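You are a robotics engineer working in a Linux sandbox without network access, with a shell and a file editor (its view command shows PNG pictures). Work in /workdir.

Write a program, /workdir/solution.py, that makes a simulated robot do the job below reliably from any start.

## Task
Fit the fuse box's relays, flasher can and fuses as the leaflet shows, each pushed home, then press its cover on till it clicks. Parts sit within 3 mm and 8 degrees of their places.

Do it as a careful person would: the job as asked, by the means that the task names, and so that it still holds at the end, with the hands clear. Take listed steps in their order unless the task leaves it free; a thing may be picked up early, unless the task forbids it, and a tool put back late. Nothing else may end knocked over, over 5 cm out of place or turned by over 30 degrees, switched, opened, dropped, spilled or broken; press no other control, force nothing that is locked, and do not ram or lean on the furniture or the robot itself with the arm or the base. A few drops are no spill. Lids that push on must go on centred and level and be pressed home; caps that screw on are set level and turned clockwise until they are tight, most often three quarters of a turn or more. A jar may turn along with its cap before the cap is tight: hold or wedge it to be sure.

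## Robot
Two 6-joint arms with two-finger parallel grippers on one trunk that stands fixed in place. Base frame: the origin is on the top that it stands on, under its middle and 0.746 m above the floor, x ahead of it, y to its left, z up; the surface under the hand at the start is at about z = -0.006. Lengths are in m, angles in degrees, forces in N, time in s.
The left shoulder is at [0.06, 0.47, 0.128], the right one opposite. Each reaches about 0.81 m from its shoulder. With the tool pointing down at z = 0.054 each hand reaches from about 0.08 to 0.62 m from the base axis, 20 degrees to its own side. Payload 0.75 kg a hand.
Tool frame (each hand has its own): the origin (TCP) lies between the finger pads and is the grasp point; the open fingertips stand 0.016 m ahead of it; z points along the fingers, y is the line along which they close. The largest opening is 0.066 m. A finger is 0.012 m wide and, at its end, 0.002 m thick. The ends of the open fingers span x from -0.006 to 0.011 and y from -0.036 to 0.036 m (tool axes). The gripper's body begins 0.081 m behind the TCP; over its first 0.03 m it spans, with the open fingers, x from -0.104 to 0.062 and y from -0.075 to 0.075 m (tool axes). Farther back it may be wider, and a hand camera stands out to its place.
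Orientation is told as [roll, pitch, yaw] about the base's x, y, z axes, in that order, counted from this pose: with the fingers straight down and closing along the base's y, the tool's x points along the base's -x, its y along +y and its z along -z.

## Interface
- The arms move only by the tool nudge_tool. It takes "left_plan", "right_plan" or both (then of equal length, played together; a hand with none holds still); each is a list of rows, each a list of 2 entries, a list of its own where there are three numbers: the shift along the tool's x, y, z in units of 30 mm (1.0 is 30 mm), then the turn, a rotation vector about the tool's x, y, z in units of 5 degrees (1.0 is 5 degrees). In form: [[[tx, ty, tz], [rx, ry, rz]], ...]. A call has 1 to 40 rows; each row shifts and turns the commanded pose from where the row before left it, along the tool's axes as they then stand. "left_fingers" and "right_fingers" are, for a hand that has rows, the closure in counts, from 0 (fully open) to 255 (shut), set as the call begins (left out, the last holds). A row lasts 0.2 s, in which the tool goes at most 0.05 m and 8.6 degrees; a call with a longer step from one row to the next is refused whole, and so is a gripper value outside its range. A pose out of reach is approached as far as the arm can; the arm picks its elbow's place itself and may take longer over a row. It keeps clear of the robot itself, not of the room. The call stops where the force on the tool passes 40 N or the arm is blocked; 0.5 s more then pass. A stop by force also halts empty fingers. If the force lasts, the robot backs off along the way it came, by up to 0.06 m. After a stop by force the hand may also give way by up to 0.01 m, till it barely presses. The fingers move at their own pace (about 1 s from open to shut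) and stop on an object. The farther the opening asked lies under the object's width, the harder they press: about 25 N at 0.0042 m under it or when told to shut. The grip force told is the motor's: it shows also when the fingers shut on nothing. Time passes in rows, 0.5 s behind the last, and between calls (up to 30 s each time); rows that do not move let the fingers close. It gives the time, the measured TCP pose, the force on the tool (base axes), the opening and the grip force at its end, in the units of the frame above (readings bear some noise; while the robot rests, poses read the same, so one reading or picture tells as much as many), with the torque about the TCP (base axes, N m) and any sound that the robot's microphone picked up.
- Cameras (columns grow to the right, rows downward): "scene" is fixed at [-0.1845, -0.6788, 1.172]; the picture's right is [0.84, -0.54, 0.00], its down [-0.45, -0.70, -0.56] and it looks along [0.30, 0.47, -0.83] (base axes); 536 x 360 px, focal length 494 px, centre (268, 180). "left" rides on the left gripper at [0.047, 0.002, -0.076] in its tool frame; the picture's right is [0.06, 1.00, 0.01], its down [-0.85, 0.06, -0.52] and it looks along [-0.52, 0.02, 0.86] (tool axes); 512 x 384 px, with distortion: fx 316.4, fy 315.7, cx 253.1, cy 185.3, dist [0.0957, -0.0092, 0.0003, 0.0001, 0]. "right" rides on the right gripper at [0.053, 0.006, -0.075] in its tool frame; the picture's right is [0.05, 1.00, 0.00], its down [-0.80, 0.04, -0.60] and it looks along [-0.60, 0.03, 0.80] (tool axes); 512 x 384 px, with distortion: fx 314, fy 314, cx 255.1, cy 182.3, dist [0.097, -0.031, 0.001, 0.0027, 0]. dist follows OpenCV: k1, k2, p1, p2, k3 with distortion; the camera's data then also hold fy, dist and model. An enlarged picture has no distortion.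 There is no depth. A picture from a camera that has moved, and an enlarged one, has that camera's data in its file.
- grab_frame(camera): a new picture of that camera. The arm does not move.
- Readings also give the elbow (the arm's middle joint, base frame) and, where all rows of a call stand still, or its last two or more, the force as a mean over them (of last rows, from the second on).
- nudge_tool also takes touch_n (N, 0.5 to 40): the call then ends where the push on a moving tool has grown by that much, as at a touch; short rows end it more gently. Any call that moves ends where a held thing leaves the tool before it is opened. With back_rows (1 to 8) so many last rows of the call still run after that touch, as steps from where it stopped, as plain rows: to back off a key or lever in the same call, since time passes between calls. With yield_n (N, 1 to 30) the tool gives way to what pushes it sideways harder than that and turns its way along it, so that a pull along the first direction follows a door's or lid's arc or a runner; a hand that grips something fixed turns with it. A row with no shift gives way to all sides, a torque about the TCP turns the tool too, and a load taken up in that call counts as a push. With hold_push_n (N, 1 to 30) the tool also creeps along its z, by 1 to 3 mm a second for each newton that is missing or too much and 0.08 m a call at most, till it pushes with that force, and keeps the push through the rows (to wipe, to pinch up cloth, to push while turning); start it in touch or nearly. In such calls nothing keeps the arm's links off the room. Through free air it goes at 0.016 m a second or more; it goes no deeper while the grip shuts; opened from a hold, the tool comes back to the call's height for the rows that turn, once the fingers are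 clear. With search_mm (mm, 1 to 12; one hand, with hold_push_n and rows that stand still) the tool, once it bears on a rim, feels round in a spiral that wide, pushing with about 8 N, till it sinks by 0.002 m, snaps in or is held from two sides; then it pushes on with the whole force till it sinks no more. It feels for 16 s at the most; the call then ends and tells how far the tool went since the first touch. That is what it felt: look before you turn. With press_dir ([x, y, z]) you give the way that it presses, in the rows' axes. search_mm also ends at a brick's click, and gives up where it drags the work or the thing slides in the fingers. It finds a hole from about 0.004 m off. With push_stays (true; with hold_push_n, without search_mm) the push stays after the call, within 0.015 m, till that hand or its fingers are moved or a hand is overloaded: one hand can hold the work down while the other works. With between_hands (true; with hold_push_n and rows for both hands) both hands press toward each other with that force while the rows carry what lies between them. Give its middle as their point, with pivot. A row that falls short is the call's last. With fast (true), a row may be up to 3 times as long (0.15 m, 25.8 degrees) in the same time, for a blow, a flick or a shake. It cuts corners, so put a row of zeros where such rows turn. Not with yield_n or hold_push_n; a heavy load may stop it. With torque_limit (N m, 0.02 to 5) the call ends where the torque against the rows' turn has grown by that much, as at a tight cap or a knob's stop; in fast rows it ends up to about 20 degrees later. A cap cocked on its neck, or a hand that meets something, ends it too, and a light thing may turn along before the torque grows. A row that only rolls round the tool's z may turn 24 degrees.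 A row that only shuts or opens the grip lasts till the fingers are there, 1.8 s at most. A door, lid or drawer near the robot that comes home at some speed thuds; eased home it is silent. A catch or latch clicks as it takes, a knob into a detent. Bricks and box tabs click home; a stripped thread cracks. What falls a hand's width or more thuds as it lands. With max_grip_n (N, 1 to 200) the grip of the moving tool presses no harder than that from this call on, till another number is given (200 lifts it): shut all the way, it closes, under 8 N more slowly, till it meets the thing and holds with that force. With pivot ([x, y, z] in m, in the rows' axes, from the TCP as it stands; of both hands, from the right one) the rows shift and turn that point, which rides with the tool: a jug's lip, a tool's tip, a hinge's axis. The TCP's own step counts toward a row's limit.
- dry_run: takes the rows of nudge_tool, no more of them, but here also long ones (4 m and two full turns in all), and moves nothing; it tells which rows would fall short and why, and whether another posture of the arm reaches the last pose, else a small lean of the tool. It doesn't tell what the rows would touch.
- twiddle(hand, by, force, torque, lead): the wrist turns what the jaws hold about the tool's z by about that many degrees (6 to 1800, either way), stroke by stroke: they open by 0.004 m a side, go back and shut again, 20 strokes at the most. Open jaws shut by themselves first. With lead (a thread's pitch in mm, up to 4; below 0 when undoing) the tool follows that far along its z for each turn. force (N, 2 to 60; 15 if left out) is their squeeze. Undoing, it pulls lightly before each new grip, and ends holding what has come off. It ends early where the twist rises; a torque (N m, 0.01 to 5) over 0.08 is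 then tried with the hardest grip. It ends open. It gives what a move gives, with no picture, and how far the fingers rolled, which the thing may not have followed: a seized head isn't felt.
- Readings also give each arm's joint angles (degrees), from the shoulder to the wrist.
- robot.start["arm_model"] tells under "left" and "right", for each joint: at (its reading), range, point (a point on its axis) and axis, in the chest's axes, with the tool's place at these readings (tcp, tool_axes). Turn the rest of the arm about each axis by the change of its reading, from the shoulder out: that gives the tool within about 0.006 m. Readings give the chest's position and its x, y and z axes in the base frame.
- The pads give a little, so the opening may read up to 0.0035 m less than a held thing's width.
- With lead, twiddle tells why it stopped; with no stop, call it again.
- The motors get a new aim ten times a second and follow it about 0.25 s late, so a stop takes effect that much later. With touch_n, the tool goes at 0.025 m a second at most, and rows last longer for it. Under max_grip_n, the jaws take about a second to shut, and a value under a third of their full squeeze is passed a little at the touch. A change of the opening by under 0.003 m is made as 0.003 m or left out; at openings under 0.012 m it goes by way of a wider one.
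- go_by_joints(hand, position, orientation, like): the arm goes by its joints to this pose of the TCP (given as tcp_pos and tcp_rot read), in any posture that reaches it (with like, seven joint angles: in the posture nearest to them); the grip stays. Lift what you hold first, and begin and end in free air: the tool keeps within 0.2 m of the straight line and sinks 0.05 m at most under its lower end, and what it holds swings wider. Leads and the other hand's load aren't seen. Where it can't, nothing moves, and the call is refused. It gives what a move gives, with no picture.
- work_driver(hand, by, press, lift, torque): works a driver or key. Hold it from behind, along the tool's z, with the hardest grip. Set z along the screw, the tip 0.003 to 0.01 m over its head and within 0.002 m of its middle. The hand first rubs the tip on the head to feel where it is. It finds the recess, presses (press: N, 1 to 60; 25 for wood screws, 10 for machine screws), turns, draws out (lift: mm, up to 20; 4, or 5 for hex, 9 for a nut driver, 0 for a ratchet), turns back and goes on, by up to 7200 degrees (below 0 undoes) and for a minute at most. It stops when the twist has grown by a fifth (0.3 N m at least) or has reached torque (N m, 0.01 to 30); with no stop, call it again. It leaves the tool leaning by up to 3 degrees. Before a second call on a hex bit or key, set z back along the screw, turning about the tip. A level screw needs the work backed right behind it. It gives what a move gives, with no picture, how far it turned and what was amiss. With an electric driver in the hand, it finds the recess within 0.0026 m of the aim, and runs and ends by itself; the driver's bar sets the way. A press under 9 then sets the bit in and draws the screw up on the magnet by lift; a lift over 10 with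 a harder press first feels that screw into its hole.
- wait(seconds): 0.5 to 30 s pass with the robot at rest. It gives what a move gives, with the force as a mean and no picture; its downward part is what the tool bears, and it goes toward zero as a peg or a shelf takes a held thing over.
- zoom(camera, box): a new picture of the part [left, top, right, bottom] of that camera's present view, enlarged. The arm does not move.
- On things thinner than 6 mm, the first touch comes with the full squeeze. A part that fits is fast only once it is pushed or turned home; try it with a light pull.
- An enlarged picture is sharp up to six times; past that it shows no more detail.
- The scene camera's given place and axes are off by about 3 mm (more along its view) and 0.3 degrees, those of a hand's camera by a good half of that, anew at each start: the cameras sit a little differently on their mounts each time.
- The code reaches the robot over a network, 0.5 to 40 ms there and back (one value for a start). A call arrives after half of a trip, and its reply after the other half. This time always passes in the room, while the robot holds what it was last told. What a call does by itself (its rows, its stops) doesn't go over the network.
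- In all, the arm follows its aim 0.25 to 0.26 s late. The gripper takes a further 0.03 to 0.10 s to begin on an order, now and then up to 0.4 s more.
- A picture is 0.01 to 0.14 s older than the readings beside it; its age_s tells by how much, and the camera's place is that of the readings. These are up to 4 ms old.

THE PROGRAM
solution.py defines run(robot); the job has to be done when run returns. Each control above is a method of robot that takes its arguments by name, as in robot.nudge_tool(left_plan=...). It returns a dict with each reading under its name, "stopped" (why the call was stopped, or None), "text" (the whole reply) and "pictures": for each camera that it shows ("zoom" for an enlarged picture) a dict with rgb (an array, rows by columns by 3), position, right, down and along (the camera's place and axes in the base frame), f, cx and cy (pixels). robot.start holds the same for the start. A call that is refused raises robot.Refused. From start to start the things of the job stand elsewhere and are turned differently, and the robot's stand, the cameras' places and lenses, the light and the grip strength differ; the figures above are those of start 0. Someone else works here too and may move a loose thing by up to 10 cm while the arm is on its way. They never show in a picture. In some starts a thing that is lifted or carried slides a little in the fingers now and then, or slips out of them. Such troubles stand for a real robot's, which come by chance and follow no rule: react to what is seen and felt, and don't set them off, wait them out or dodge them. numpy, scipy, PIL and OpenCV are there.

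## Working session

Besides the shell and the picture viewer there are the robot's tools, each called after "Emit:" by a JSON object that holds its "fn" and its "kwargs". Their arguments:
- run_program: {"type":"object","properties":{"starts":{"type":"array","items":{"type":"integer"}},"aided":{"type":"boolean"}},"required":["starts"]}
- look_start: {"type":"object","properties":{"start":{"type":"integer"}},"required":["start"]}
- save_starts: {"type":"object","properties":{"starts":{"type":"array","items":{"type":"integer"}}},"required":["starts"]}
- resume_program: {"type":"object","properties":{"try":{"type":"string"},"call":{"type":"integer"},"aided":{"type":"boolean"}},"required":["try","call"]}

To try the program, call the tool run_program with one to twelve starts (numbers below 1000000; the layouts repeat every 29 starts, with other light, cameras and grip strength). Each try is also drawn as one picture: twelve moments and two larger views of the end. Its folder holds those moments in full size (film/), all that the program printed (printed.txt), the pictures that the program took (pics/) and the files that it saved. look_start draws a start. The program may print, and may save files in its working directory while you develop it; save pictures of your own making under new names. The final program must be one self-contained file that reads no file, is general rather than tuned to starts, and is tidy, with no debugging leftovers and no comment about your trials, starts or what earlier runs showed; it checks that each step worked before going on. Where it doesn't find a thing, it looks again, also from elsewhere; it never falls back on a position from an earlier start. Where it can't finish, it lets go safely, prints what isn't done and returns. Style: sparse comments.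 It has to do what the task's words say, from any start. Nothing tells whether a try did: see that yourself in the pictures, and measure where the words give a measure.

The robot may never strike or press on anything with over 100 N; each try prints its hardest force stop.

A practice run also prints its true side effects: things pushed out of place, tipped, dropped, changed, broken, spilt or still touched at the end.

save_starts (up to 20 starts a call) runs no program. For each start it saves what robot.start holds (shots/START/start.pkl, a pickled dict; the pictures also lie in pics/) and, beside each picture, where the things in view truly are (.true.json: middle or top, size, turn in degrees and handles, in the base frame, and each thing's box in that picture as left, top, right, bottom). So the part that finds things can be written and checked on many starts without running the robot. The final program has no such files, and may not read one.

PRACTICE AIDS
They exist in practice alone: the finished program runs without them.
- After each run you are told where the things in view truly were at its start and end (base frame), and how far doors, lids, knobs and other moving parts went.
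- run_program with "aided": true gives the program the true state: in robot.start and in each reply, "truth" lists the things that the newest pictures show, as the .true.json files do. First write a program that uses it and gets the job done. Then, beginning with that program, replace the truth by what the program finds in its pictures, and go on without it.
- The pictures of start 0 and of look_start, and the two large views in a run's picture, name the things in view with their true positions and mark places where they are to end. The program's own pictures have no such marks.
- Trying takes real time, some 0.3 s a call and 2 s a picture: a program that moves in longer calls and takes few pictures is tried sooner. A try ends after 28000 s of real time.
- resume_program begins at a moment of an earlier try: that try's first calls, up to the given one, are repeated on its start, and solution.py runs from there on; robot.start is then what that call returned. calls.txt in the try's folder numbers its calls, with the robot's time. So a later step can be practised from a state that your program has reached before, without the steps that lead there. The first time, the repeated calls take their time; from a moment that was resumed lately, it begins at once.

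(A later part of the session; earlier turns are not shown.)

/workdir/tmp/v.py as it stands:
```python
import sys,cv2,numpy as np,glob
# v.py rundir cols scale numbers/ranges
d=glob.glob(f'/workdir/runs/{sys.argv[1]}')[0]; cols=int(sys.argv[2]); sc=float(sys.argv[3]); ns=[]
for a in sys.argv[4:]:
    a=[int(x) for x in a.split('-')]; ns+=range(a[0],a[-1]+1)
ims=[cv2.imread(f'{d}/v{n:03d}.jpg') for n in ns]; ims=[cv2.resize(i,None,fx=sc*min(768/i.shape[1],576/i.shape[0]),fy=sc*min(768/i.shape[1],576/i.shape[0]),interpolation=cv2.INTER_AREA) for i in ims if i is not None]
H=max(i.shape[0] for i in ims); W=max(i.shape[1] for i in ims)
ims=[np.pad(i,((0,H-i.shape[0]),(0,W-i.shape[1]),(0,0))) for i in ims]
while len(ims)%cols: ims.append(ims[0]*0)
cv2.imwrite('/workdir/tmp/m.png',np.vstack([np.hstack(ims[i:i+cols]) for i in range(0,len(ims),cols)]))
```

View /workdir/tmp/m.png

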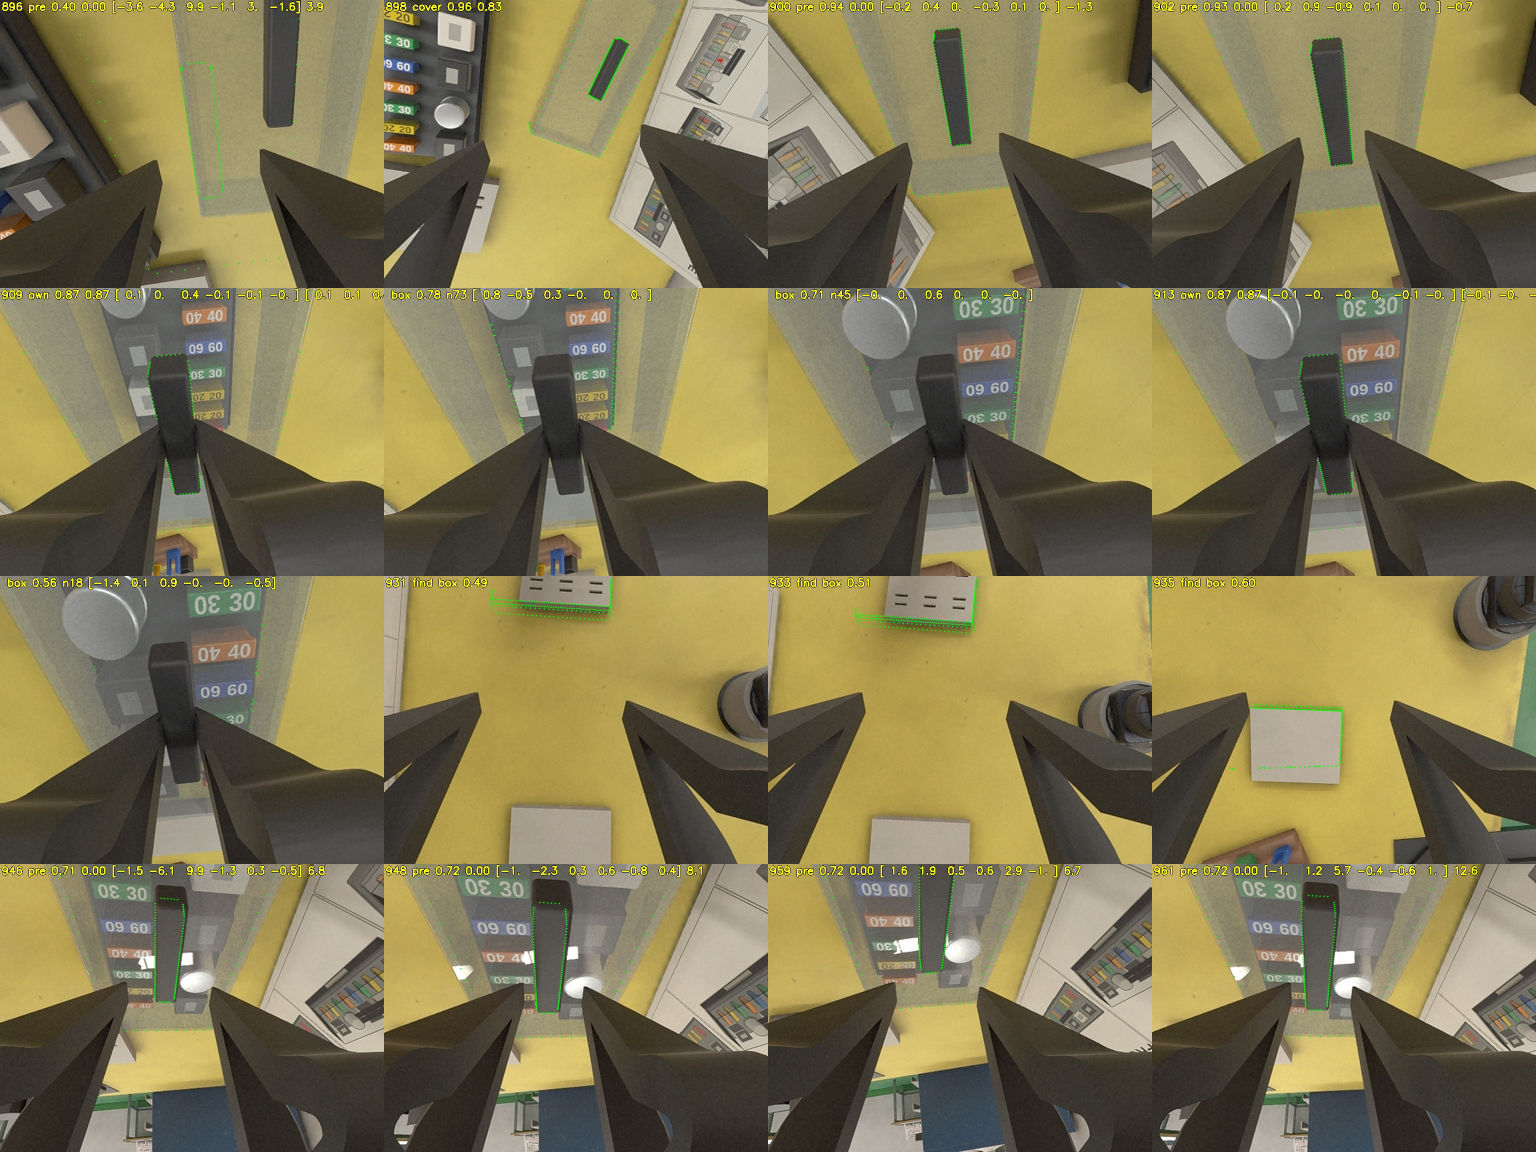

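```bash
cd /workdir && python - <<'EOF'
import pickle,collections
for r in ('019_start3','019_start4'):
    D=pickle.load(open(f'runs/{r}/data.pkl','rb'))
    keys=collections.Counter()
    for m in D['moves']:
        keys.update(m['reply'].keys())
        for l in m['reply']['text'].splitlines():
            if not l.startswith(('clock','left_','right_','chest','left joints','right joints')): print(r,m['n'],m['tag'],l[:200])
    print(keys)
EOF
grep -n "SEAT\|SETBACK\|SOUND\|seated\|seat 0\|cpu\|box 0" runs/019_start4/log.txt | cut -c1-130 | head -60
```

```text
019_start3 129 insert heard: snap
019_start3 173 insert heard: snap
019_start3 364 insert heard: snap
019_start3 408 insert heard: snap
019_start3 462 insert heard: snap
019_start3 504 insert heard: snap
019_start3 550 insert heard: snap
019_start3 595 insert heard: snap
019_start3 642 insert heard: snap
019_start3 690 insert heard: snap
019_start3 744 insert heard: snap
019_start3 792 insert heard: snap
019_start3 833 insert heard: snap
019_start3 880 insert heard: snap
019_start3 921 insert heard: snap
019_start3 966 pick stopped in row 1 (left hand): the held thing left the tool; the commanded pose is now the measured one
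019_start3 983 pick stops so far: 1, the hardest at 40 N
019_start3 983 pick stopped in row 3 (left hand): the force on the tool passed its limit at 40 N (the readings are from after the stop); the commanded pose is now the measured one
019_start3 984 recover stops so far: 1, the hardest at 40 N
019_start3 985 recover stops so far: 1, the hardest at 40 N
019_start3 986 recover stops so far: 2, the hardest at 40 N
019_start3 986 recover stopped in row 3 (left hand): the force on the tool passed its limit at 40 N (the readings are from after the stop); the commanded pose is now the measured one
019_start3 987 recover stops so far: 2, the hardest at 40 N
019_start3 988 recover stops so far: 2, the hardest at 40 N
019_start3 989 recover stops so far: 3, the hardest at 40 N
019_start3 989 recover stopped in row 3 (left hand): the force on the tool passed its limit at 40 N (the readings are from after the stop); the commanded pose is now the measured one
019_start3 990 recover stops so far: 3, the hardest at 40 N
019_start3 991 recover stops so far: 3, the hardest at 40 N
019_start3 992 recover stops so far: 4, the hardest at 40 N
019_start3 992 recover stopped in row 3 (left hand): the force on the tool passed its limit at 40 N (the readings are from after the stop); the commanded pose is now the measured one
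019_start3 993 recover stops so far: 4, the hardest at 40 N
019_start3 994 recover stops so far: 4, the hardest at 40 N
019_start3 995 recover stops so far: 5, the hardest at 40 N
019_start3 995 recover stopped in row 3 (left hand): the force on the tool passed its limit at 40 N (the readings are from after the stop); the commanded pose is now the measured one
019_start3 996 recover stops so far: 5, the hardest at 40 N
019_start3 997 recover stops so far: 5, the hardest at 40 N
019_start3 998 recover stops so far: 6, the hardest at 44 N
019_start3 998 recover stopped in row 3 (left hand): the force on the tool passed its limit at 44 N (the readings are from after the stop); the commanded pose is now the measured one
019_start3 999 recover stops so far: 6, the hardest at 44 N
019_start3 1000 recover stops so far: 6, the hardest at 44 N
019_start3 1001 recover stops so far: 7, the hardest at 44 N
019_start3 1001 recover stopped in row 3 (left hand): the force on the tool passed its limit at 40 N (the readings are from after the stop); the commanded pose is now the measured one
019_start3 1002 recover stops so far: 7, the hardest at 44 N
019_start3 1003 recover stops so far: 7, the hardest at 44 N
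019_start3 1004 recover stops so far: 7, the hardest at 44 N
019_start3 1006 recover stops so far: 7, the hardest at 44 N
019_start3 1007 insert left hand out of reach, approached as far as the arm can: row 2 (row 2: joint 3 at its end (1 is at the shoulder); short by 0.013 m and 7.0 degrees)
019_start3 1007 insert stops so far: 7, the hardest at 44 N
019_start3 1010 recover left hand out of reach, approached as far as the arm can: row 2 (row 2: the arm is stretched; short by 0.011 m and 4.0 degrees)
019_start3 1010 recover stops so far: 7, the hardest at 44 N
019_start3 1011 recover stops so far: 7, the hardest at 44 N
019_start3 1012 recover left hand out of reach, approached as far as the arm can: row 1 (row 1: joint 3 at its end (1 is at the shoulder); short by 0.004 m and 2.0 degrees)
019_start3 1012 recover stops so far: 7, the hardest at 44 N
019_start3 1013 recover left hand out of reach, approached as far as the arm can: row 1 (row 1: joint 3 at its end (1 is at the shoulder); short by 0.03 m and 2.0 degrees)
019_start3 1013 recover stops so far: 7, the hardest at 44 N
019_start3 1014 recover stops so far: 7, the hardest at 44 N
019_start3 1016 recover stops so far: 7, the hardest at 44 N
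019_start3 1017 recover stops so far: 7, the hardest at 44 N
019_start3 1019 recover stops so far: 7, the hardest at 44 N
019_start3 1020 recover stops so far: 7, the hardest at 44 N
019_start3 1022 insert stops so far: 7, the hardest at 44 N
019_start3 1023 insert left hand out of reach, approached as far as the arm can: row 1 (row 1: the arm is stretched; short by 0.031 m and 2.0 degrees)
019_start3 1023 insert stops so far: 7, the hardest at 44 N
019_start3 1026 recover stops so far: 7, the hardest at 44 N
019_start3 1027 recover stops so far: 8, the hardest at 44 N
019_start3 1027 recover stopped in row 18 (left hand): the arm was blocked; the commanded pose is now the measured one
019_start3 1028 recover stops so far: 8, the hardest at 44 N
019_start3 1029 recover stops so far: 9, the hardest at 44 N
019_start3 1029 recover stopped in row 5 (left hand): the arm was blocked; the commanded pose is now the measured one
019_start3 1030 recover stops so far: 9, the hardest at 44 N
019_start3 1031 recover stops so far: 10, the hardest at 44 N
019_start3 1031 recover stopped in row 3 (left hand): the force on the tool passed its limit at 40 N (the readings are from after the stop); the commanded pose is now the measured one
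019_start3 1032 recover stops so far: 11, the hardest at 44 N
019_start3 1032 recover stopped in row 4 (left hand): the force on the tool passed its limit at 40 N (the readings are from after the stop); the commanded pose is now the measured one
019_start3 1033 recover stops so far: 11, the hardest at 44 N
019_start3 1034 recover stops so far: 11, the hardest at 44 N
019_start3 1035 recover stops so far: 11, the hardest at 44 N
019_start3 1037 recover stops so far: 11, the hardest at 44 N
019_start3 1038 recover left hand out of reach, approached as far as the arm can: row 4 (row 4: joint 5 at its end (1 is at the shoulder); short by 0.009 m and 0.0 degrees)
019_start3 1038 recover stops so far: 11, the hardest at 44 N
019_start3 1039 recover stops so far: 12, the hardest at 44 N
019_start3 1039 recover stopped in row 3 (left hand): the force on the tool passed its limit at 40 N (the readings are from after the stop); the commanded pose is now the measured one
019_start3 1040 recover stops so far: 12, the hardest at 44 N
019_start3 1041 recover left hand out of reach, approached as far as the arm can: row 5 (row 5: joint 5 at its end (1 is at the shoulder); short by 0.005 m and 0.0 degrees)
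019_start3 1041 recover stops so far: 12, the hardest at 44 N
019_start3 1042 recover stops so far: 13, the hardest at 44 N
019_start3 1042 recover stopped in row 3 (left hand): the force on the tool passed its limit at 40 N (the readings are from after the stop); the commanded pose is now the measured one
019_start3 1043 recover stops so far: 13, the hardest at 44 N
019_start3 1044 recover stops so far: 13, the hardest at 44 N
019_start3 1045 recover stops so far: 14, the hardest at 44 N
019_start3 1045 recover stopped in row 3 (left hand): the force on the tool passed its limit at 40 N (the readings are from after the stop); the commanded pose is now the measured one
019_start3 1046 recover stops so far: 14, the hardest at 44 N
019_start3 1047 recover stops so far: 14, the hardest at 44 N
019_start3 1048 recover stops so far: 14, the hardest at 44 N
019_start3 1050 recover stops so far: 14, the hardest at 44 N
019_start3 1051 recover stops so far: 14, the hardest at 44 N
019_start3 1052 recover stops so far: 14, the hardest at 44 N
019_start3 1053 recover stops so far: 14, the hardest at 44 N
019_start3 1054 recover stops so far: 15, the hardest at 49 N
019_start3 1054 recover stopped in row 3 (left hand): the force on the tool passed its limit at 49 N (the readings are from after the stop); the commanded pose is now the measured one
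019_start3 1055 recover stops so far: 15, the hardest at 49 N
019_start3 1056 recover stops so far: 15, the hardest at 49 N
019_start3 1057 recover stops so far: 15, the hardest at 49 N
019_start3 1059 recover stops so far: 15, the hardest at 49 N
Counter({'stopped': 673, 'text': 673, 'clock': 673, 'left_tcp_pos': 673, 'left_tcp_rot': 673, 'left_force': 673, 'left_wrist_torque': 673, 'left_finger_gap': 673, 'left_gripper_force': 673, 'left_joint angles': 673, 'left_elbow': 673, 'right_tcp_pos': 673, 'right_tcp_rot': 673, 'right_force': 673, 'right_wrist_torque': 673, 'right_finger_gap': 673, 'right_gripper_force': 673, 'right_joint angles': 673, 'right_elbow': 673, 'chest position': 673, 'chest axes': 673, 'truth': 673, 'pictures': 673, "right joints allow a turn about the tool's z of": 378, "left joints allow a turn about the tool's z of": 295, 'left_mean force': 86, 'right_mean force': 86, 'stops so far': 66, 'heard': 15, 'stopped in row 3 (left hand)': 12, 'left hand out of reach, approached as far as the arm can': 7, 'stopped in row 1 (left hand)': 1, 'stopped in row 18 (left hand)': 1, 'stopped in row 5 (left hand)': 1, 'stopped in row 4 (left hand)': 1})
019_start4 261 insert heard: snap
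019_start4 305 insert heard: snap
019_start4 352 insert heard: snap
019_start4 402 insert heard: snap
019_start4 607 insert heard: snap
019_start4 654 insert heard: snap
019_start4 740 insert heard: snap
019_start4 786 insert heard: snap
019_start4 831 insert heard: snap
019_start4 873 insert heard: snap
019_start4 925 insert heard: snap
019_start4 928 insert stops so far: 1, the hardest at 41 N
019_start4 928 insert stopped in row 3 (right hand): the force on the tool passed its limit at 41 N (the readings are from after the stop); the commanded pose is now the measured one
019_start4 929 recover stops so far: 1, the hardest at 41 N
019_start4 930 recover stops so far: 1, the hardest at 41 N
019_start4 931 recover stops so far: 1, the hardest at 41 N
019_start4 933 insert stops so far: 1, the hardest at 41 N
019_start4 936 recover stops so far: 1, the hardest at 41 N
019_start4 937 recover stops so far: 1, the hardest at 41 N
019_start4 938 recover stops so far: 1, the hardest at 41 N
019_start4 940 recover stops so far: 1, the hardest at 41 N
019_start4 942 recover stops so far: 1, the hardest at 41 N
019_start4 944 recover stops so far: 1, the hardest at 41 N
019_start4 946 insert stops so far: 1, the hardest at 41 N
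019_start4 947 insert stops so far: 1, the hardest at 41 N
019_start4 950 recover stops so far: 1, the hardest at 41 N
019_start4 951 lay stops so far: 1, the hardest at 41 N
019_start4 952 lay stops so far: 1, the hardest at 41 N
019_start4 953 lay stops so far: 1, the hardest at 41 N
019_start4 954 lay stops so far: 1, the hardest at 41 N
019_start4 955 lay stops so far: 1, the hardest at 41 N
019_start4 956 lay stops so far: 1, the hardest at 41 N
019_start4 957 lay stops so far: 1, the hardest at 41 N
019_start4 959 pick stops so far: 1, the hardest at 41 N
019_start4 961 pick stops so far: 1, the hardest at 41 N
019_start4 963 pick stops so far: 2, the hardest at 41 N
019_start4 963 pick stopped in row 3 (right hand): the force on the tool passed its limit at 41 N (the readings are from after the stop); the commanded pose is now the measured one
019_start4 964 recover stops so far: 2, the hardest at 41 N
019_start4 965 recover stops so far: 2, the hardest at 41 N
019_start4 966 recover stops so far: 2, the hardest at 41 N
019_start4 968 pick stops so far: 2, the hardest at 41 N
019_start4 970 pick stops so far: 2, the hardest at 41 N
019_start4 972 pick stops so far: 2, the hardest at 41 N
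019_start4 973 pick stops so far: 3, the hardest at 54 N
019_start4 973 pick stopped in row 4 (right hand): the force on the tool passed its limit at 54 N (the readings are from after the stop); the commanded pose is now the measured one
019_start4 974 recover stops so far: 3, the hardest at 54 N
019_start4 975 recover stops so far: 3, the hardest at 54 N
019_start4 976 recover stops so far: 3, the hardest at 54 N
019_start4 978 pick stops so far: 3, the hardest at 54 N
019_start4 980 pick stops so far: 3, the hardest at 54 N
019_start4 982 pick stops so far: 3, the hardest at 54 N
019_start4 983 pick stops so far: 4, the hardest at 54 N
019_start4 983 pick stopped in row 4 (right hand): the force on the tool passed its limit at 52 N (the readings are from after the stop); the commanded pose is now the measured one
019_start4 984 recover stops so far: 4, the hardest at 54 N
019_start4 985 recover stops so far: 4, the hardest at 54 N
019_start4 986 recover stops so far: 4, the hardest at 54 N
019_start4 988 pick stops so far: 4, the hardest at 54 N
019_start4 989 pick stops so far: 4, the hardest at 54 N
019_start4 991 pick stops so far: 4, the hardest at 54 N
019_start4 993 pick stops so far: 4, the hardest at 54 N
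019_start4 994 pick stops so far: 4, the hardest at 54 N
019_start4 995 pick stops so far: 4, the hardest at 54 N
019_start4 996 pick stops so far: 4, the hardest at 54 N
019_start4 997 pick stops so far: 4, the hardest at 54 N
019_start4 998 hand stops so far: 4, the hardest at 54 N
019_start4 999 hand stops so far: 4, the hardest at 54 N
019_start4 1001 hand stops so far: 4, the hardest at 54 N
019_start4 1003 hand stops so far: 4, the hardest at 54 N
019_start4 1004 hand stops so far: 4, the hardest at 54 N
019_start4 1005 hand stops so far: 4, the hardest at 54 N
019_start4 1006 hand stops so far: 4, the hardest at 54 N
019_start4 1007 hand stops so far: 4, the hardest at 54 N
019_start4 1009 insert stops so far: 4, the hardest at 54 N
019_start4 1010 insert stops so far: 4, the hardest at 54 N
019_start4 1013 insert stops so far: 4, the hardest at 54 N
019_start4 1014 insert stops so far: 4, the hardest at 54 N
019_start4 1016 insert stops so far: 4, the hardest at 54 N
019_start4 1017 insert stops so far: 4, the hardest at 54 N
019_start4 1018 insert stops so far: 4, the hardest at 54 N
019_start4 1019 insert stops so far: 4, the hardest at 54 N
019_start4 1020 insert stops so far: 4, the hardest at 54 N
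019_start4 1021 insert stops so far: 4, the hardest at 54 N
019_start4 1022 insert stops so far: 4, the hardest at 54 N
019_start4 1023 insert heard: snap
019_start4 1023 insert stops so far: 4, the hardest at 54 N
019_start4 1024 insert stops so far: 4, the hardest at 54 N
019_start4 1025 insert stops so far: 4, the hardest at 54 N
019_start4 1026 insert stops so far: 4, the hardest at 54 N
019_start4 1027 insert stops so far: 4, the hardest at 54 N
019_start4 1028 insert stops so far: 4, the hardest at 54 N
019_start4 1030 insert stops so far: 4, the hardest at 54 N
019_start4 1031 insert stops so far: 4, the hardest at 54 N
019_start4 1032 insert stops so far: 4, the hardest at 54 N
019_start4 1035 pick stops so far: 4, the hardest at 54 N
019_start4 1037 pick stops so far: 4, the hardest at 54 N
019_start4 1039 pick stops so far: 4, the hardest at 54 N
019_start4 1040 pick stops so far: 4, the hardest at 54 N
019_start4 1041 pick stops so far: 4, the hardest at 54 N
019_start4 1042 pick stops so far: 4, the hardest at 54 N
019_start4 1043 pick stops so far: 4, the hardest at 54 N
019_start4 1044 insert stops so far: 4, the hardest at 54 N
019_start4 1047 recover stops so far: 4, the hardest at 54 N
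019_start4 1048 recover stops so far: 4, the hardest at 54 N
019_start4 1049 recover heard: pop, thud, thud
019_start4 1049 recover stops so far: 4, the hardest at 54 N
019_start4 1051 recover stops so far: 4, the hardest at 54 N
019_start4 1053 recover stops so far: 4, the hardest at 54 N
019_start4 1055 recover stops so far: 4, the hardest at 54 N
019_start4 1057 recover stops so far: 4, the hardest at 54 N
019_start4 1059 recover stops so far: 4, the hardest at 54 N
019_start4 1061 recover stops so far: 4, the hardest at 54 N
019_start4 1063 hand stops so far: 4, the hardest at 54 N
019_start4 1064 hand stops so far: 4, the hardest at 54 N
019_start4 1066 hand stops so far: 4, the hardest at 54 N
019_start4 1068 hand stops so far: 4, the hardest at 54 N
019_start4 1069 hand stops so far: 4, the hardest at 54 N
019_start4 1070 recover stops so far: 4, the hardest at 54 N
019_start4 1071 recover stops so far: 4, the hardest at 54 N
019_start4 1072 recover stops so far: 4, the hardest at 54 N
019_start4 1073 hand stops so far: 4, the hardest at 54 N
019_start4 1074 hand stops so far: 4, the hardest at 54 N
019_start4 1076 hand stops so far: 4, the hardest at 54 N
019_start4 1078 hand stops so far: 4, the hardest at 54 N
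019_start4 1079 hand stops so far: 4, the hardest at 54 N
019_start4 1080 recover stops so far: 4, the hardest at 54 N
019_start4 1081 recover stops so far: 4, the hardest at 54 N
019_start4 1082 recover stops so far: 4, the hardest at 54 N
019_start4 1083 lay stops so far: 4, the hardest at 54 N
019_start4 1084 lay stops so far: 4, the hardest at 54 N
019_start4 1085 lay stops so far: 4, the hardest at 54 N
019_start4 1086 lay stops so far: 4, the hardest at 54 N
019_start4 1087 lay stops so far: 4, the hardest at 54 N
019_start4 1088 lay stops so far: 4, the hardest at 54 N
019_start4 1089 lay stops so far: 4, the hardest at 54 N
019_start4 1090 pick stops so far: 4, the hardest at 54 N
019_start4 1092 pick stops so far: 4, the hardest at 54 N
019_start4 1094 pick stops so far: 4, the hardest at 54 N
019_start4 1095 pick stops so far: 4, the hardest at 54 N
019_start4 1096 pick stops so far: 4, the hardest at 54 N
019_start4 1097 pick stops so far: 4, the hardest at 54 N
019_start4 1098 pick stops so far: 4, the hardest at 54 N
019_start4 1099 hand stops so far: 4, the hardest at 54 N
019_start4 1100 hand stops so far: 4, the hardest at 54 N
019_start4 1102 hand stops so far: 4, the hardest at 54 N
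019_start4 1104 hand stops so far: 4, the hardest at 54 N
019_start4 1105 hand stops so far: 4, the hardest at 54 N
019_start4 1106 hand stops so far: 4, the hardest at 54 N
019_start4 1107 hand stops so far: 4, the hardest at 54 N
019_start4 1108 hand stops so far: 4, the hardest at 54 N
019_start4 1109 hand stops so far: 4, the hardest at 54 N
019_start4 1111 insert stops so far: 4, the hardest at 54 N
019_start4 1112 insert stops so far: 4, the hardest at 54 N
019_start4 1115 recover stops so far: 4, the hardest at 54 N
019_start4 1116 recover stops so far: 4, the hardest at 54 N
019_start4 1117 recover stops so far: 4, the hardest at 54 N
019_start4 1119 recover stops so far: 4, the hardest at 54 N
019_start4 1121 recover stops so far: 4, the hardest at 54 N
019_start4 1123 recover stops so far: 4, the hardest at 54 N
019_start4 1125 hand stops so far: 4, the hardest at 54 N
019_start4 1126 hand stops so far: 4, the hardest at 54 N
019_start4 1128 hand stops so far: 4, the hardest at 54 N
019_start4 1130 hand stops so far: 4, the hardest at 54 N
019_start4 1131 hand stops so far: 4, the hardest at 54 N
019_start4 1132 hand stops so far: 4, the hardest at 54 N
019_start4 1133 hand stops so far: 4, the hardest at 54 N
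019_start4 1134 hand stops so far: 4, the hardest at 54 N
019_start4 1135 hand stops so far: 4, the hardest at 54 N
019_start4 1137 hand stops so far: 4, the hardest at 54 N
019_start4 1138 hand stops so far: 4, the hardest at 54 N
019_start4 1140 hand stops so far: 4, the hardest at 54 N
019_start4 1142 hand stops so far: 4, the hardest at 54 N
019_start4 1143 hand stops so far: 4, the hardest at 54 N
019_start4 1144 hand stops so far: 4, the hardest at 54 N
019_start4 1145 hand stops so far: 4, the hardest at 54 N
019_start4 1147 hand stops so far: 4, the hardest at 54 N
019_start4 1148 hand stops so far: 4, the hardest at 54 N
019_start4 1149 hand stops so far: 4, the hardest at 54 N
019_start4 1151 hand stops so far: 4, the hardest at 54 N
019_start4 1153 hand stops so far: 4, the hardest at 54 N
019_start4 1154 hand stops so far: 4, the hardest at 54 N
019_start4 1155 hand stops so far: 4, the hardest at 54 N
019_start4 1156 hand stops so far: 4, the hardest at 54 N
019_start4 1157 hand stops so far: 4, the hardest at 54 N
019_start4 1159 insert stops so far: 4, the hardest at 54 N
019_start4 1160 insert stops so far: 4, the hardest at 54 N
019_start4 1163 recover stops so far: 4, the hardest at 54 N
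019_start4 1164 recover stops so far: 4, the hardest at 54 N
019_start4 1165 recover stops so far: 4, the hardest at 54 N
019_start4 1167 recover stops so far: 4, the hardest at 54 N
019_start4 1169 recover stops so far: 4, the hardest at 54 N
019_start4 1171 recover stops so far: 4, the hardest at 54 N
019_start4 1173 recover stops so far: 4, the hardest at 54 N
019_start4 1175 recover stops so far: 4, the hardest at 54 N
019_start4 1177 recover stops so far: 4, the hardest at 54 N
019_start4 1179 hand stops so far: 4, the hardest at 54 N
019_start4 1180 hand stops so far: 4, the hardest at 54 N
019_start4 1182 hand stops so far: 4, the hardest at 54 N
019_start4 1184 hand stops so far: 4, the hardest at 54 N
019_start4 1185 hand stops so far: 4, the hardest at 54 N
019_start4 1186 hand stops so far: 4, the hardest at 54 N
019_start4 1187 hand stops so far: 4, the hardest at 54 N
019_start4 1189 hand stops so far: 4, the hardest at 54 N
019_start4 1190 hand stops so far: 4, the hardest at 54 N
019_start4 1192 hand stops so far: 4, the hardest at 54 N
019_start4 1194 hand stops so far: 4, the hardest at 54 N
019_start4 1195 hand stops so far: 4, the hardest at 54 N
019_start4 1196 hand stops so far: 4, the hardest at 54 N
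019_start4 1197 hand stops so far: 4, the hardest at 54 N
019_start4 1199 hand stops so far: 4, the hardest at 54 N
019_start4 1200 hand stops so far: 4, the hardest at 54 N
019_start4 1202 hand stops so far: 4, the hardest at 54 N
019_start4 1204 hand stops so far: 4, the hardest at 54 N
019_start4 1205 hand stops so far: 4, the hardest at 54 N
019_start4 1206 hand stops so far: 4, the hardest at 54 N
019_start4 1207 hand stops so far: 4, the hardest at 54 N
019_start4 1209 insert stops so far: 4, the hardest at 54 N
019_start4 1210 insert stops so far: 4, the hardest at 54 N
019_start4 1213 recover stops so far: 4, the hardest at 54 N
019_start4 1214 lay stops so far: 4, the hardest at 54 N
019_start4 1215 lay stops so far: 4, the hardest at 54 N
019_start4 1216 lay stops so far: 4, the hardest at 54 N
019_start4 1217 lay stops so far: 4, the hardest at 54 N
019_start4 1218 lay stops so far: 4, the hardest at 54 N
019_start4 1219 lay stops so far: 4, the hardest at 54 N
019_start4 1220 lay stops so far: 4, the hardest at 54 N
019_start4 1222 pick stops so far: 4, the hardest at 54 N
019_start4 1224 pick stops so far: 4, the hardest at 54 N
019_start4 1226 pick stops so far: 4, the hardest at 54 N
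019_start4 1227 pick stops so far: 4, the hardest at 54 N
019_start4 1228 pick stops so far: 4, the hardest at 54 N
019_start4 1229 recover stops so far: 4, the hardest at 54 N
019_start4 1230 recover stops so far: 4, the hardest at 54 N
019_start4 1231 recover stops so far: 4, the hardest at 54 N
019_start4 1232 pick stops so far: 4, the hardest at 54 N
019_start4 1234 pick stops so far: 4, the hardest at 54 N
019_start4 1236 pick stops so far: 4, the hardest at 54 N
019_start4 1237 pick stops so far: 4, the hardest at 54 N
019_start4 1238 pick stops so far: 4, the hardest at 54 N
019_start4 1239 recover stops so far: 4, the hardest at 54 N
019_start4 1240 recover stops so far: 4, the hardest at 54 N
019_start4 1241 recover stops so far: 4, the hardest at 54 N
019_start4 1242 pick stops so far: 4, the hardest at 54 N
019_start4 1244 pick stops so far: 4, the hardest at 54 N
019_start4 1246 pick stops so far: 4, the hardest at 54 N
019_start4 1247 pick stops so far: 4, the hardest at 54 N
019_start4 1248 pick stops so far: 4, the hardest at 54 N
019_start4 1249 recover stops so far: 4, the hardest at 54 N
019_start4 1250 recover stops so far: 4, the hardest at 54 N
019_start4 1251 recover stops so far: 4, the hardest at 54 N
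019_start4 1252 recover stops so far: 4, the hardest at 54 N
Counter({'stopped': 830, 'text': 830, 'clock': 830, 'left_tcp_pos': 830, 'left_tcp_rot': 830, 'left_force': 830, 'left_wrist_torque': 830, 'left_finger_gap': 830, 'left_gripper_force': 830, 'left_joint angles': 830, 'left_elbow': 830, 'right_tcp_pos': 830, 'right_tcp_rot': 830, 'right_force': 830, 'right_wrist_torque': 830, 'right_finger_gap': 830, 'right_gripper_force': 830, 'right_joint angles': 830, 'right_elbow': 830, 'chest position': 830, 'chest axes': 830, 'truth': 830, 'pictures': 830, "right joints allow a turn about the tool's z of": 427, "left joints allow a turn about the tool's z of": 403, 'stops so far': 233, 'left_mean force': 83, 'right_mean force': 83, 'heard': 13, 'stopped in row 3 (right hand)': 2, 'stopped in row 4 (right hand)': 2})
1:[2 1s] v001 2 find box 0.83
198:[227 268s] === SEAT 0 relay checkpoint 227
211:[251 305s] v150  box 0.90 n161 [0.1 0.3 0.4 0.1 0.  0.1]
213:[254 308s] v151  box 0.81 n182 [ 0.  -0.9  0.3  0.1  0.   0.1]
224:[264 319s] v153  box 0.80 n172 [-0.2 -0.   0.8  0.2  0.   0. ]
226:[264 319s]   seated [ 0.08  0.09 -1.19  0.56 -0.01 -0.27] False
227:[268 322s] v155  box 0.88 n230 [ 0.2  0.4  0.9  0.2 -0.  -0. ]
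228:[269 322s] v156 269 seat 0.63 [ 0.1  0.1 -1.4 -0.1 -0.2 -0.1]
229:[269 322s] === SEAT 1 relay checkpoint 269
243:[294 354s] v163  box 0.88 n239 [-0.3  0.1  0.2  0.   0.   0.1]
245:[297 357s] v164  box 0.78 n209 [-0.3 -0.4  0.4  0.2  0.1 -0. ]
262:[313 374s] v166  box 0.75 n211 [-0.5  0.3  0.6  0.3  0.1  0.1]
264:[313 374s]   seated [ 0.06  1.07  0.26  0.46  0.38 -0.2 ] False
265:[317 378s] v168  box 0.83 n308 [ 0.3  0.2  0.7  0.2  0.  -0. ]
266:[318 378s] v169 318 seat 0.74 [-0.   1.  -0.   0.5  0.4 -0.1]
267:[318 378s] === SEAT 2 relay checkpoint 318
280:[342 414s] v176  box 0.88 n101 [-0.3  0.9  0.  -0.  -0.  -0.2]
282:[345 418s] v177  box 0.85 n53 [ 0.3 -0.1 -0.1 -0.   0.  -0.1]
298:[360 434s] v179  box 0.83 n41 [ 0.8  0.8 -0.1 -0.   0.  -0.5]
300:[360 434s]   seated [ 0.36 -0.37 -0.41  1.05  0.18  0.54] False
301:[364 438s] v181  box 0.85 n74 [ 0.3 -0.7  0.1 -0.  -0.   0.5]
302:[365 438s] v182 365 seat 0.75 [-0.5  0.7  0.2  0.7 -0.2 -0.1]
303:[365 438s] === SEAT 4 relay checkpoint 365
317:[390 476s] v189  box 0.87 n67 [-0.6  0.3  0.3  0.   0.   0.4]
319:[393 479s] v190  box 0.82 n38 [ 0.1  0.4  0.3 -0.   0.   0.2]
332:[405 492s] v192  box 0.83 n31 [ 1.  -0.8  0.6  0.  -0.  -0.2]
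334:[405 492s]   seated [-0.12 -0.12 -1.31 -1.06 -0.17 -0.47] False
335:[409 496s] v194  box 0.83 n52 [-0.4 -0.5  1.   0.   0.  -0.4]
336:[410 496s] v195 410 seat 0.78 [-0.   0.7 -1.8  0.4  0.4  0.1]
337:[410 496s] === SEAT 3 can checkpoint 410
351:[435 535s] v202  box 0.81 n30 [-0.1 -0.   0.3  0.  -0.  -0.3]
353:[438 538s] v203  box 0.00 n0 [ 0.  0.  0.  0.  0. -2.]
354:[438 538s] SETBACK the box isn't where it stood
355:[441 542s] === SEAT 3 can checkpoint 441
356:[444 547s] v204 444 find box 0.91
358:[448 553s] v206  box 0.80 n27 [ 1.4 -1.9 -0.  -0.  -0.  -0.1]
360:[451 556s] v207  box 0.00 n0 [ 2.2 -0.  -0.2  0.   0.   0. ]
361:[451 556s] SETBACK the box isn't where it stood
362:[454 559s] === SEAT 3 can checkpoint 454
363:[457 564s] v208 457 find box 0.91
365:[461 570s] v210  box 0.76 n26 [ 1.1 -0.9 -0.1 -0.  -0.   0.1]
367:[464 573s] v211  box 0.00 n0 [ 0.  0.  0.  0.  0. -2.]
368:[464 573s] SETBACK the box isn't where it stood
370:[473 584s] === SEAT 3 can checkpoint 473
371:[476 588s] v212 476 find box 0.91
378:[489 613s] v216  box 0.79 n22 [ 0.5 -0.3  0.2  0.  -0.   0.1]
379:[489 613s] SETBACK the box isn't where it stood
380:[490 615s] === SEAT 3 can checkpoint 490
381:[493 620s] v217 493 find box 0.91
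383:[497 626s] v219  box 0.73 n23 [ 0.   0.1 -0.2 -0.  -0.   0.6]
384:[497 626s] SETBACK the box isn't where it stood
385:[498 627s] === SEAT 3 can checkpoint 498
386:[501 632s] v220 501 find box 0.91
388:[505 638s] v222  box 0.73 n24 [ 0.5 -0.2 -0.1 -0.  -0.   0.3]
389:[505 638s] SETBACK the box isn't where it stood
391:[512 648s] === SEAT 3 can checkpoint 512
392:[515 652s] v223 515 find box 0.91
399:[528 672s] v227  box 0.84 n44 [ 1.7 -1.1  0.3 -0.  -0.1  0.2]
401:[531 675s] v228  box 0.00 n0 [ 0.6  0.8  0.   0.  -0.  -0.3]
402:[531 675s] SETBACK the box isn't where it stood
```

```bash
cd /workdir && cat > tmp/s1.py <<'EOF'
import pickle,numpy as np,sys
for r in sys.argv[1:]:
    D=pickle.load(open(f'runs/{r}/data.pkl','rb')); M=D['moves']
    for i,m in enumerate(M):
        if 'snap' in str(m['reply'].get('heard')):
            s=m['side']; row=[]; z0=m['reply'][s+'_tcp_pos'][2]
            for k in range(i-4,i+4):
                rp=M[k]['reply']; row.append(f"{'*' if k==i else ''}{(rp[s+'_tcp_pos'][2]-z0)*1000:.1f}/{rp[s+'_force'][2]:.0f}")
            print(m['n'],repr(m['reply']['heard']),' '.join(row))
print(M[5]['reply']['truth'][:1], D['views'][30]['truth'][:2])
EOF
python tmp/s1.py 019_start3 019_start4; sed -n '1,77p' runs/019_start3/log.txt | cut -c1-150 | grep -v calib
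```

```text
129 'snap' 7.6/5 6.1/7 4.4/13 3.1/17 *0.0/18 -0.7/26 -0.9/31 -0.8/-0
173 'snap' 7.6/7 5.6/9 4.5/13 3.8/19 *0.0/19 -0.1/28 -0.1/27 -0.2/32
364 'snap' 8.9/4 5.9/9 4.1/19 3.7/20 *0.0/24 -0.4/36 -0.4/32 -0.3/6
408 'snap' 8.4/7 6.1/10 4.9/17 4.0/20 *0.0/21 -0.2/31 0.2/0 1.4/-2
462 'snap' 7.9/9 5.5/12 4.3/18 2.0/21 *0.0/26 -0.6/32 -1.6/29 -1.6/33
504 'snap' 17.7/0 9.2/4 5.6/13 1.3/18 *0.0/24 -0.4/26 -1.2/30 -1.2/29
550 'snap' 17.7/-1 11.2/2 8.3/3 4.4/9 *0.0/16 -0.2/25 -0.3/28 -1.1/30
595 'snap' 18.8/1 9.7/4 7.9/6 4.6/12 *0.0/15 -0.5/21 -1.2/28 -1.3/31
642 'snap' 16.5/3 16.3/0 8.2/4 4.0/13 *0.0/18 -0.4/25 -0.7/30 -0.7/30
690 'snap' 10.0/2 9.5/5 6.6/4 3.9/14 *0.0/15 -0.2/26 -1.7/24 -1.8/30
744 'snap' 18.5/-1 11.1/6 8.0/4 4.9/11 *0.0/14 -0.5/25 -1.1/29 -1.8/27
792 'snap' 9.6/4 8.8/5 5.1/8 1.8/12 *0.0/21 -0.4/26 -0.4/32 -0.3/0
833 'snap' 9.3/5 8.4/5 4.8/12 3.8/18 *0.0/18 -0.3/29 -0.6/28 -1.5/30
880 'snap' 8.0/5 6.1/6 4.5/12 4.0/17 *0.0/16 -0.6/27 -0.9/27 -1.0/29
921 'snap' 7.7/1 4.3/-0 1.0/9 0.7/20 *0.0/24 0.0/27 0.0/32 0.1/5
261 'snap' 7.0/7 4.5/16 3.0/22 1.7/21 *0.0/25 -0.3/32 -0.3/5 -0.3/-0
305 'snap' 5.1/8 4.0/16 3.2/17 2.7/20 *0.0/20 -0.5/28 -0.5/28 -0.6/27
352 'snap' 7.2/6 4.6/14 3.6/19 3.3/20 *0.0/22 -0.1/27 -0.1/27 -0.1/28
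402 'snap' 8.5/6 5.1/12 4.1/18 2.8/21 *0.0/24 0.0/32 0.0/3 0.0/-0
607 'snap' 4.9/14 4.3/16 4.1/19 3.8/21 *0.0/20 -0.1/26 -0.1/26 -0.1/27
654 'snap' 9.8/6 8.0/7 5.4/10 4.4/16 *0.0/16 -0.3/24 -0.9/30 -0.9/34
740 'snap' 17.2/1 8.5/4 5.2/11 3.7/20 *0.0/22 -1.9/30 -1.9/28 -2.0/37
786 'snap' 9.8/5 8.3/5 4.7/11 1.1/14 *0.0/20 -0.1/25 -0.6/30 -0.6/31
831 'snap' 16.9/0 9.3/3 6.7/3 4.4/13 *0.0/16 -0.1/21 -0.5/28 -0.6/32
873 'snap' 16.3/0 10.0/3 6.5/4 3.8/11 *0.0/16 -0.7/26 -2.9/28 -3.1/30
925 'snap' 10.2/3 8.2/4 4.8/12 3.9/17 *0.0/20 -0.9/26 -4.2/31 -4.1/3
1023 'snap' 9.7/6 9.2/6 5.8/13 1.8/14 *0.0/20 -0.3/25 -0.5/26 -4.0/28
[{'name': 'fuse box', 'centre': [0.206, -0.023, 0.007], 'size': [0.212, 0.101, 0.03], 'yaw': 2.0, 'tilt': 0, 'foot_top_z': [-0.008, 0.022]}] [{'name': 'fuse box', 'centre': [0.206, -0.023, 0.007], 'size': [0.212, 0.101, 0.03], 'yaw': 2.0, 'tilt': 0, 'foot_top_z': [-0.008, 0.022]}, {'name': 'red fuse', 'centre': [0.285, 0.241, -0.004], 'size': [0.009, 0.029, 0.033], 'yaw': -159.0, 'tilt': 87, 'foot_top_z': [-0.009, 0.001]}]
[2 1s] v001 2 find box 0.86
[11 22s] travel attempts 11
[39 83s] v018 39 sheet 0.84
[41 89s] v019 41 plan 0.83
[41 89s] plan [('r', 205, 5, 33), ('r', 67, 3, 84), ('r', 225, 6, 33), ('c', 190, 2, 82), ('r', 211, 6, 34), ('f', 2, 59, 78), ('f', 48, 68, 84), ('f'
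[41 89s] search [ 0.27 -0.06] 1 0 {'cover', 'fuse', 'relay', 'can'}
[44 95s] v020 44 cover 0.93 0.72
[45 95s]     fuse 0.7047 0.6053 0.0 [1.06 0.88 0.  ] True True
[45 95s] v021 45 fuse 0.70 [209.12  61.01  -5.71] hue 50 0.65
[46 95s]     fuse 0.7879 0.6792 0.0 [1.17 0.97 0.  ] True True
[46 95s] v022 46 fuse 0.79 [181.01 -90.67  -4.86] hue 49 0.71
[47 95s]     fuse 0.5548 0.0 0.0 [0.29 0.27 0.24] False True
[47 95s]     relay 0.7009 0.7294 0.7536 [0.3  0.28 0.24] False True
[47 95s] v023 47 relay 0.70 [ 145.91 -143.51   10.24] hue 37 0.27
[48 95s]     relay 0.7133 0.7406 0.0 [0.24 0.21 0.17] False True
[48 95s] v024 48 relay 0.71 [ 446.86 -191.51    5.76] hue 33 0.21
[49 95s] v025 49 none [148.68 -52.13   3.79]
[50 95s]     relay 0.5391 0.2427 0.0 [0.92 0.88 0.78] False False
[50 95s] v026 50 none [ 334.68 -200.13    3.79]
[51 95s] v027 51 none [428.68 -58.13   3.79]
[52 95s] v028 52 none [440.68 -12.13   3.79]
[53 95s] v029 53 none [352.68 111.87   3.79]
[57 105s]     fuse 0.7537 0.6501 0.0 [0.27 0.38 0.71] True True
[57 105s] v030 57 fuse 0.75 [141.41  56.56  -3.45] hue 225 0.45
[58 105s]     fuse 0.7017 0.5158 0.0 [0.98 0.19 0.08] True True
[58 105s] v031 58 fuse 0.70 [276.96 339.    -4.83] hue 7 0.41
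[59 105s]     fuse 0.7228 0.7685 0.0 [1.09 0.87 0.  ] True True
[59 105s] v032 59 fuse 0.72 [369.06 280.41  -6.42] hue 48 0.66
[60 105s]     fuse 0.7204 0.7174 0.0 [0.25 0.62 0.3 ] True True
[60 105s] v033 60 fuse 0.72 [116.46  11.96  -5.17] hue 128 0.39
[61 105s]     fuse 0.8056 0.8559 0.0 [1.13 0.53 0.06] True True
[61 105s] v034 61 fuse 0.81 [458.89  97.22  -7.37] hue 26 0.57
[62 105s]     fuse 0.7521 0.8402 0.0 [1.16 0.54 0.05] True True
[62 105s] v035 62 fuse 0.75 [434.81 158.98  -4.03] hue 26 0.59
[63 105s]     fuse 0.7233 0.7888 0.0 [1.   0.8  0.09] True True
[63 105s] v036 63 fuse 0.72 [204.99  53.75  -5.81] hue 47 0.63
[64 105s] v037 64 none [504.81 137.73   3.79]
[65 105s] v038 65 none [116.81 381.73   3.79]
[66 105s] v039 66 none [174.81 451.73   3.79]
[67 105s] v040 67 none [170.81 -82.27   3.79]
[71 118s]     relay 0.8433 0.7529 0.917 [1.02 0.95 0.81] False True
[71 118s] v041 71 relay 0.84 [  40.18 -192.75    9.3 ] hue 39 0.93
[72 118s]     can 0.8044 0.7939 0.0 [0.76 0.7  0.6 ] False True
[72 118s] v042 72 can 0.80 [ 249.33 -324.28   10.64] hue 38 0.68
[76 125s]     fuse 0.6668 0.5882 0.0 [0.19 0.7  0.3 ] True True
[76 125s] v043 76 fuse 0.67 [515.51 151.25  -4.52] hue 133 0.40
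[77 125s] v044 77 none [460.28 104.06   3.79]
[78 125s] v045 78 none [430.28 162.06   3.79]
[79 125s] v046 79 none [414.28 -35.94   3.79]
[80 125s] v047 80 none [438.28 354.06   3.79]
[81 125s] v048 81 none [ 276.28 -185.94    3.79]
[82 125s] v049 82 none [384.28 270.06   3.79]
[83 125s] v050 83 none [ 316.28 -191.94    3.79]
[84 125s] v051 84 none [ 314.28 -221.94    3.79]
[88 134s] v052 88 none [409.82 -47.06   3.79]
[89 134s] v053 89 none [427.82   8.94   3.79]
[93 140s] v054 93 none [273.04 335.94   3.79]
[94 140s] v055 94 none [415.04 403.94   3.79]
[95 140s]     relay 0.5397 0.323 0.7672 [0.12 0.11 0.09] False True
[95 140s] v056 95 relay 0.54 [341.38 394.35  10.13] hue 35 0.11
```

```bash
cd /workdir && sed -n '148,290p' runs/019_start3/log.txt | cut -c1-120 | grep -v " none " | tail -22; echo; sed -n '20,198p' runs/019_start4/log.txt | cut -c1-120 | grep -v " none " | grep -v "True True"; python tmp/v.py 019_start3 4 0.45 23 25 40 56
```

```text
[188 258s]     relay 0.599 0.4447 0.0 [0.96 0.18 0.08] True True
[192 258s]     relay 0.6293 0.0 0.2004 [0.14 0.12 0.1 ] False False
[193 258s]     relay 0.6529 0.0 0.1265 [0.17 0.28 0.16] False False
[209 280s] search [0.34 0.39] 0.22 1 {'relay'}
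[216 283s]     relay 0.6364 0.0 0.1512 [0.1  0.09 0.07] False False
[218 283s]     relay 0.5791 0.0 0.2579 [0.21 0.38 0.21] False False
[231 300s]     relay 0.6456 0.0 0.1213 [0.14 0.27 0.14] False False
[232 300s]     relay 0.5455 0.0 0.2814 [0.08 0.07 0.06] False False
[250 318s]     relay 0.5712 0.0 0.2728 [1.09 0.87 0.  ] True False
[253 318s]     relay 0.5124 0.0 0.1764 [0.19 0.44 0.23] False False
[266 332s]     relay 0.5207 0.7278 0.1446 [0.12 0.24 0.11] False False
[268 332s] search [0.34 0.39] 0.15 2 {'relay'}
[272 338s]     relay 0.589 0.2452 0.0 [0.11 0.1  0.08] False False
[287 369s] search [0.34 0.39] 1 1 {'relay'}
[292 380s]     relay 0.5752 0.0 0.3175 [0.08 0.07 0.06] False False
[315 403s]     relay 0.6357 0.0 0.2101 [0.16 0.29 0.16] False False
[331 420s]     relay 0.6845 0.6855 0.0 [0.26 0.21 0.14] False True
[331 420s] v203 331 relay 0.68 [130.4  -54.64   7.54] hue 35 0.20
[331 420s] plan left side 1.3911 [1. 0. 0.] [0. 0. 1.] [130.4  -54.64   7.54] {('l', 'head'): (4.0, 'foot'), ('r', 'head
[333 424s] v204 333 pre 0.79 0.73 [ 1.6  0.4  1.6  3.1  2.1 -1.3] -0.2
[335 425s] v205 335 pre 0.81 0.73 [-0.2  0.5 -0.  -0.2 -0.2 -0. ] 0.1
[337 428s]   in left err [-0.01  0.29 -0.27 -0.09 -0.07 -0.05] F [0.5 0.  1.5] lag [ 0.04 -0.58 -0.22  0.28  0.06  0.23]

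[38 83s] v018 38 sheet 0.86
[40 88s] v019 40 plan 0.85
[40 88s] plan [('r', 224, 4, 33), ('r', 69, 3, 85), ('r', 234, 4, 33), ('c', 197, 2, 81), ('r', 234, 4, 33), ('f', 1, 59
[40 88s] search [ 0.2  -0.02] 1 0 {'relay', 'cover', 'can', 'fuse'}
[43 95s] v020 43 cover 0.95 0.68
[44 95s] v021 44 fuse 0.72 [381.25  78.5   -7.54] hue 225 0.39
[45 95s] v022 45 fuse 0.78 [ 119.73 -155.77   -6.43] hue 46 0.66
[46 95s]     relay 0.7676 0.6473 0.8971 [1.01 0.89 0.77] False True
[46 95s] v023 46 relay 0.77 [ 314.8  -139.67    5.45] hue 30 0.89
[47 95s] v024 47 fuse 0.72 [134.5   93.25  -6.17] hue 25 0.54
[56 106s]     fuse 0.6199 0.0 0.0 [0.17 0.15 0.14] False True
[58 106s]     fuse 0.7238 0.7106 0.0 [0.29 0.6  0.34] False True
[59 106s]     relay 0.5208 0.0694 0.1193 [0.15 0.23 0.16] False False
[59 106s]     fuse 0.5642 0.0 0.0 [0.62 0.57 0.36] False True
[60 106s]     fuse 0.7253 0.8105 0.0 [0.51 0.52 0.68] False True
[61 106s] v035 61 fuse 0.70 [285.36 240.09  -9.04] hue 3 0.46
[62 106s] v036 62 fuse 0.61 [370.9  228.93  -4.49] hue 43 0.61
[63 106s] v037 63 fuse 0.61 [134.49  94.03  -3.21] hue 22 0.53
[64 106s] v038 64 fuse 0.56 [152.19 158.69  -8.38] hue 22 0.50
[65 106s] v039 65 fuse 0.72 [363.98 138.27  -8.98] hue 39 0.76
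[66 106s] v040 66 fuse 0.74 [364.   138.26  -8.94] hue 39 0.76
[71 118s]     relay 0.7239 0.7497 0.0 [0.31 0.26 0.21] False True
[71 118s] v042 71 relay 0.72 [ 367.79 -427.22    3.24] hue 31 0.26
[72 118s]     can 0.74 0.7331 0.0 [0.64 0.57 0.48] False True
[72 118s] v043 72 can 0.74 [ 357.37 -345.81    6.56] hue 34 0.57
[76 123s] v045 76 fuse 0.78 [376.81  76.39  -6.47] hue 223 0.45
[77 123s] v046 77 fuse 0.75 [494.12 132.08  -7.15] hue 130 0.41
[78 123s] v047 78 fuse 0.74 [284.04 245.06  -7.56] hue 4 0.39
[79 123s] v048 79 fuse 0.75 [362.84 141.31  -7.3 ] hue 45 0.66
[90 132s] v057 90 fuse 0.77 [ 113.01 -153.73   -8.65] hue 41 0.73
[97 139s] v061 97 fuse 0.72 [286.32 239.34  -9.12] hue 3 0.44
[107 147s]     relay 0.8237 0.7859 0.8393 [0.26 0.22 0.18] False True
[107 147s] v068 107 relay 0.82 [ 474.21 -233.52    3.72] hue 30 0.22
[119 154s] v077 119 fuse 0.73 [282.18 242.44  -6.44] hue 6 0.70
[133 173s]     fuse 0.5994 0.4631 0.0 [0.29 0.59 0.33] False True
[134 173s] v086 134 fuse 0.79 [375.56  76.15  -6.3 ] hue 227 0.53
[135 173s] v087 135 fuse 0.76 [361.56 140.35  -6.4 ] hue 43 0.70
[138 173s]     fuse 0.5695 0.2088 0.0 [0.57 0.49 0.44] False True
[148 186s]     fuse 0.5958 0.0 0.0 [0.27 0.24 0.22] False True
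[148 186s]     relay 0.5724 0.0 0.0883 [0.19 0.17 0.16] False False
[185 231s]     fuse 0.5163 0.0 0.0 [0.21 0.17 0.13] False True
[185 231s]     relay 0.5606 0.0 0.079 [0.09 0.08 0.07] False False
[192 238s]     relay 0.6494 0.6615 0.0 [0.29 0.26 0.24] False True
[192 238s] v115 192 relay 0.65 [ 122.01 -267.48    6.96] hue 25 0.26
[194 238s] search [ 0.2  -0.02] 1 1 {'fuse'}
[197 243s] v118 197 fuse 0.66 [379.02  80.01  -9.9 ] hue 223 0.46
[198 243s] v119 198 fuse 0.83 [149.44 173.47 -16.17] hue 24 0.50
[199 243s]     fuse 0.581 0.2927 0.0 [0.29 0.26 0.18] False True
[200 243s]     fuse 0.5191 0.393 0.0 [0.29 0.25 0.18] False True
[202 243s]     fuse 0.5793 0.2309 0.0 [0.28 0.25 0.18] False True
[203 243s]     fuse 0.5394 0.2564 0.0 [0.33 0.3  0.27] False True
[205 243s]     fuse 0.5166 0.2352 0.0 [0.29 0.26 0.19] False True
[209 243s]     fuse 0.6074 0.0 0.0 [1.   0.91 0.8 ] False True
[215 258s] v134 215 fuse 0.80 [ 111.19 -148.6   -17.62] hue 44 0.66
[221 258s]     fuse 0.5562 0.2763 0.0 [0.27 0.25 0.23] False True
[222 258s]     fuse 0.5137 0.0 0.0 [0.28 0.25 0.19] False True
[226 268s] v142 226 fuse 0.72 [387.18  74.27 -16.5 ] hue 225 0.42
[227 268s] v143 227 fuse 0.78 [150.19 266.71  -9.47] hue 131 0.40
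[227 268s] === SEAT 0 relay checkpoint 227
```

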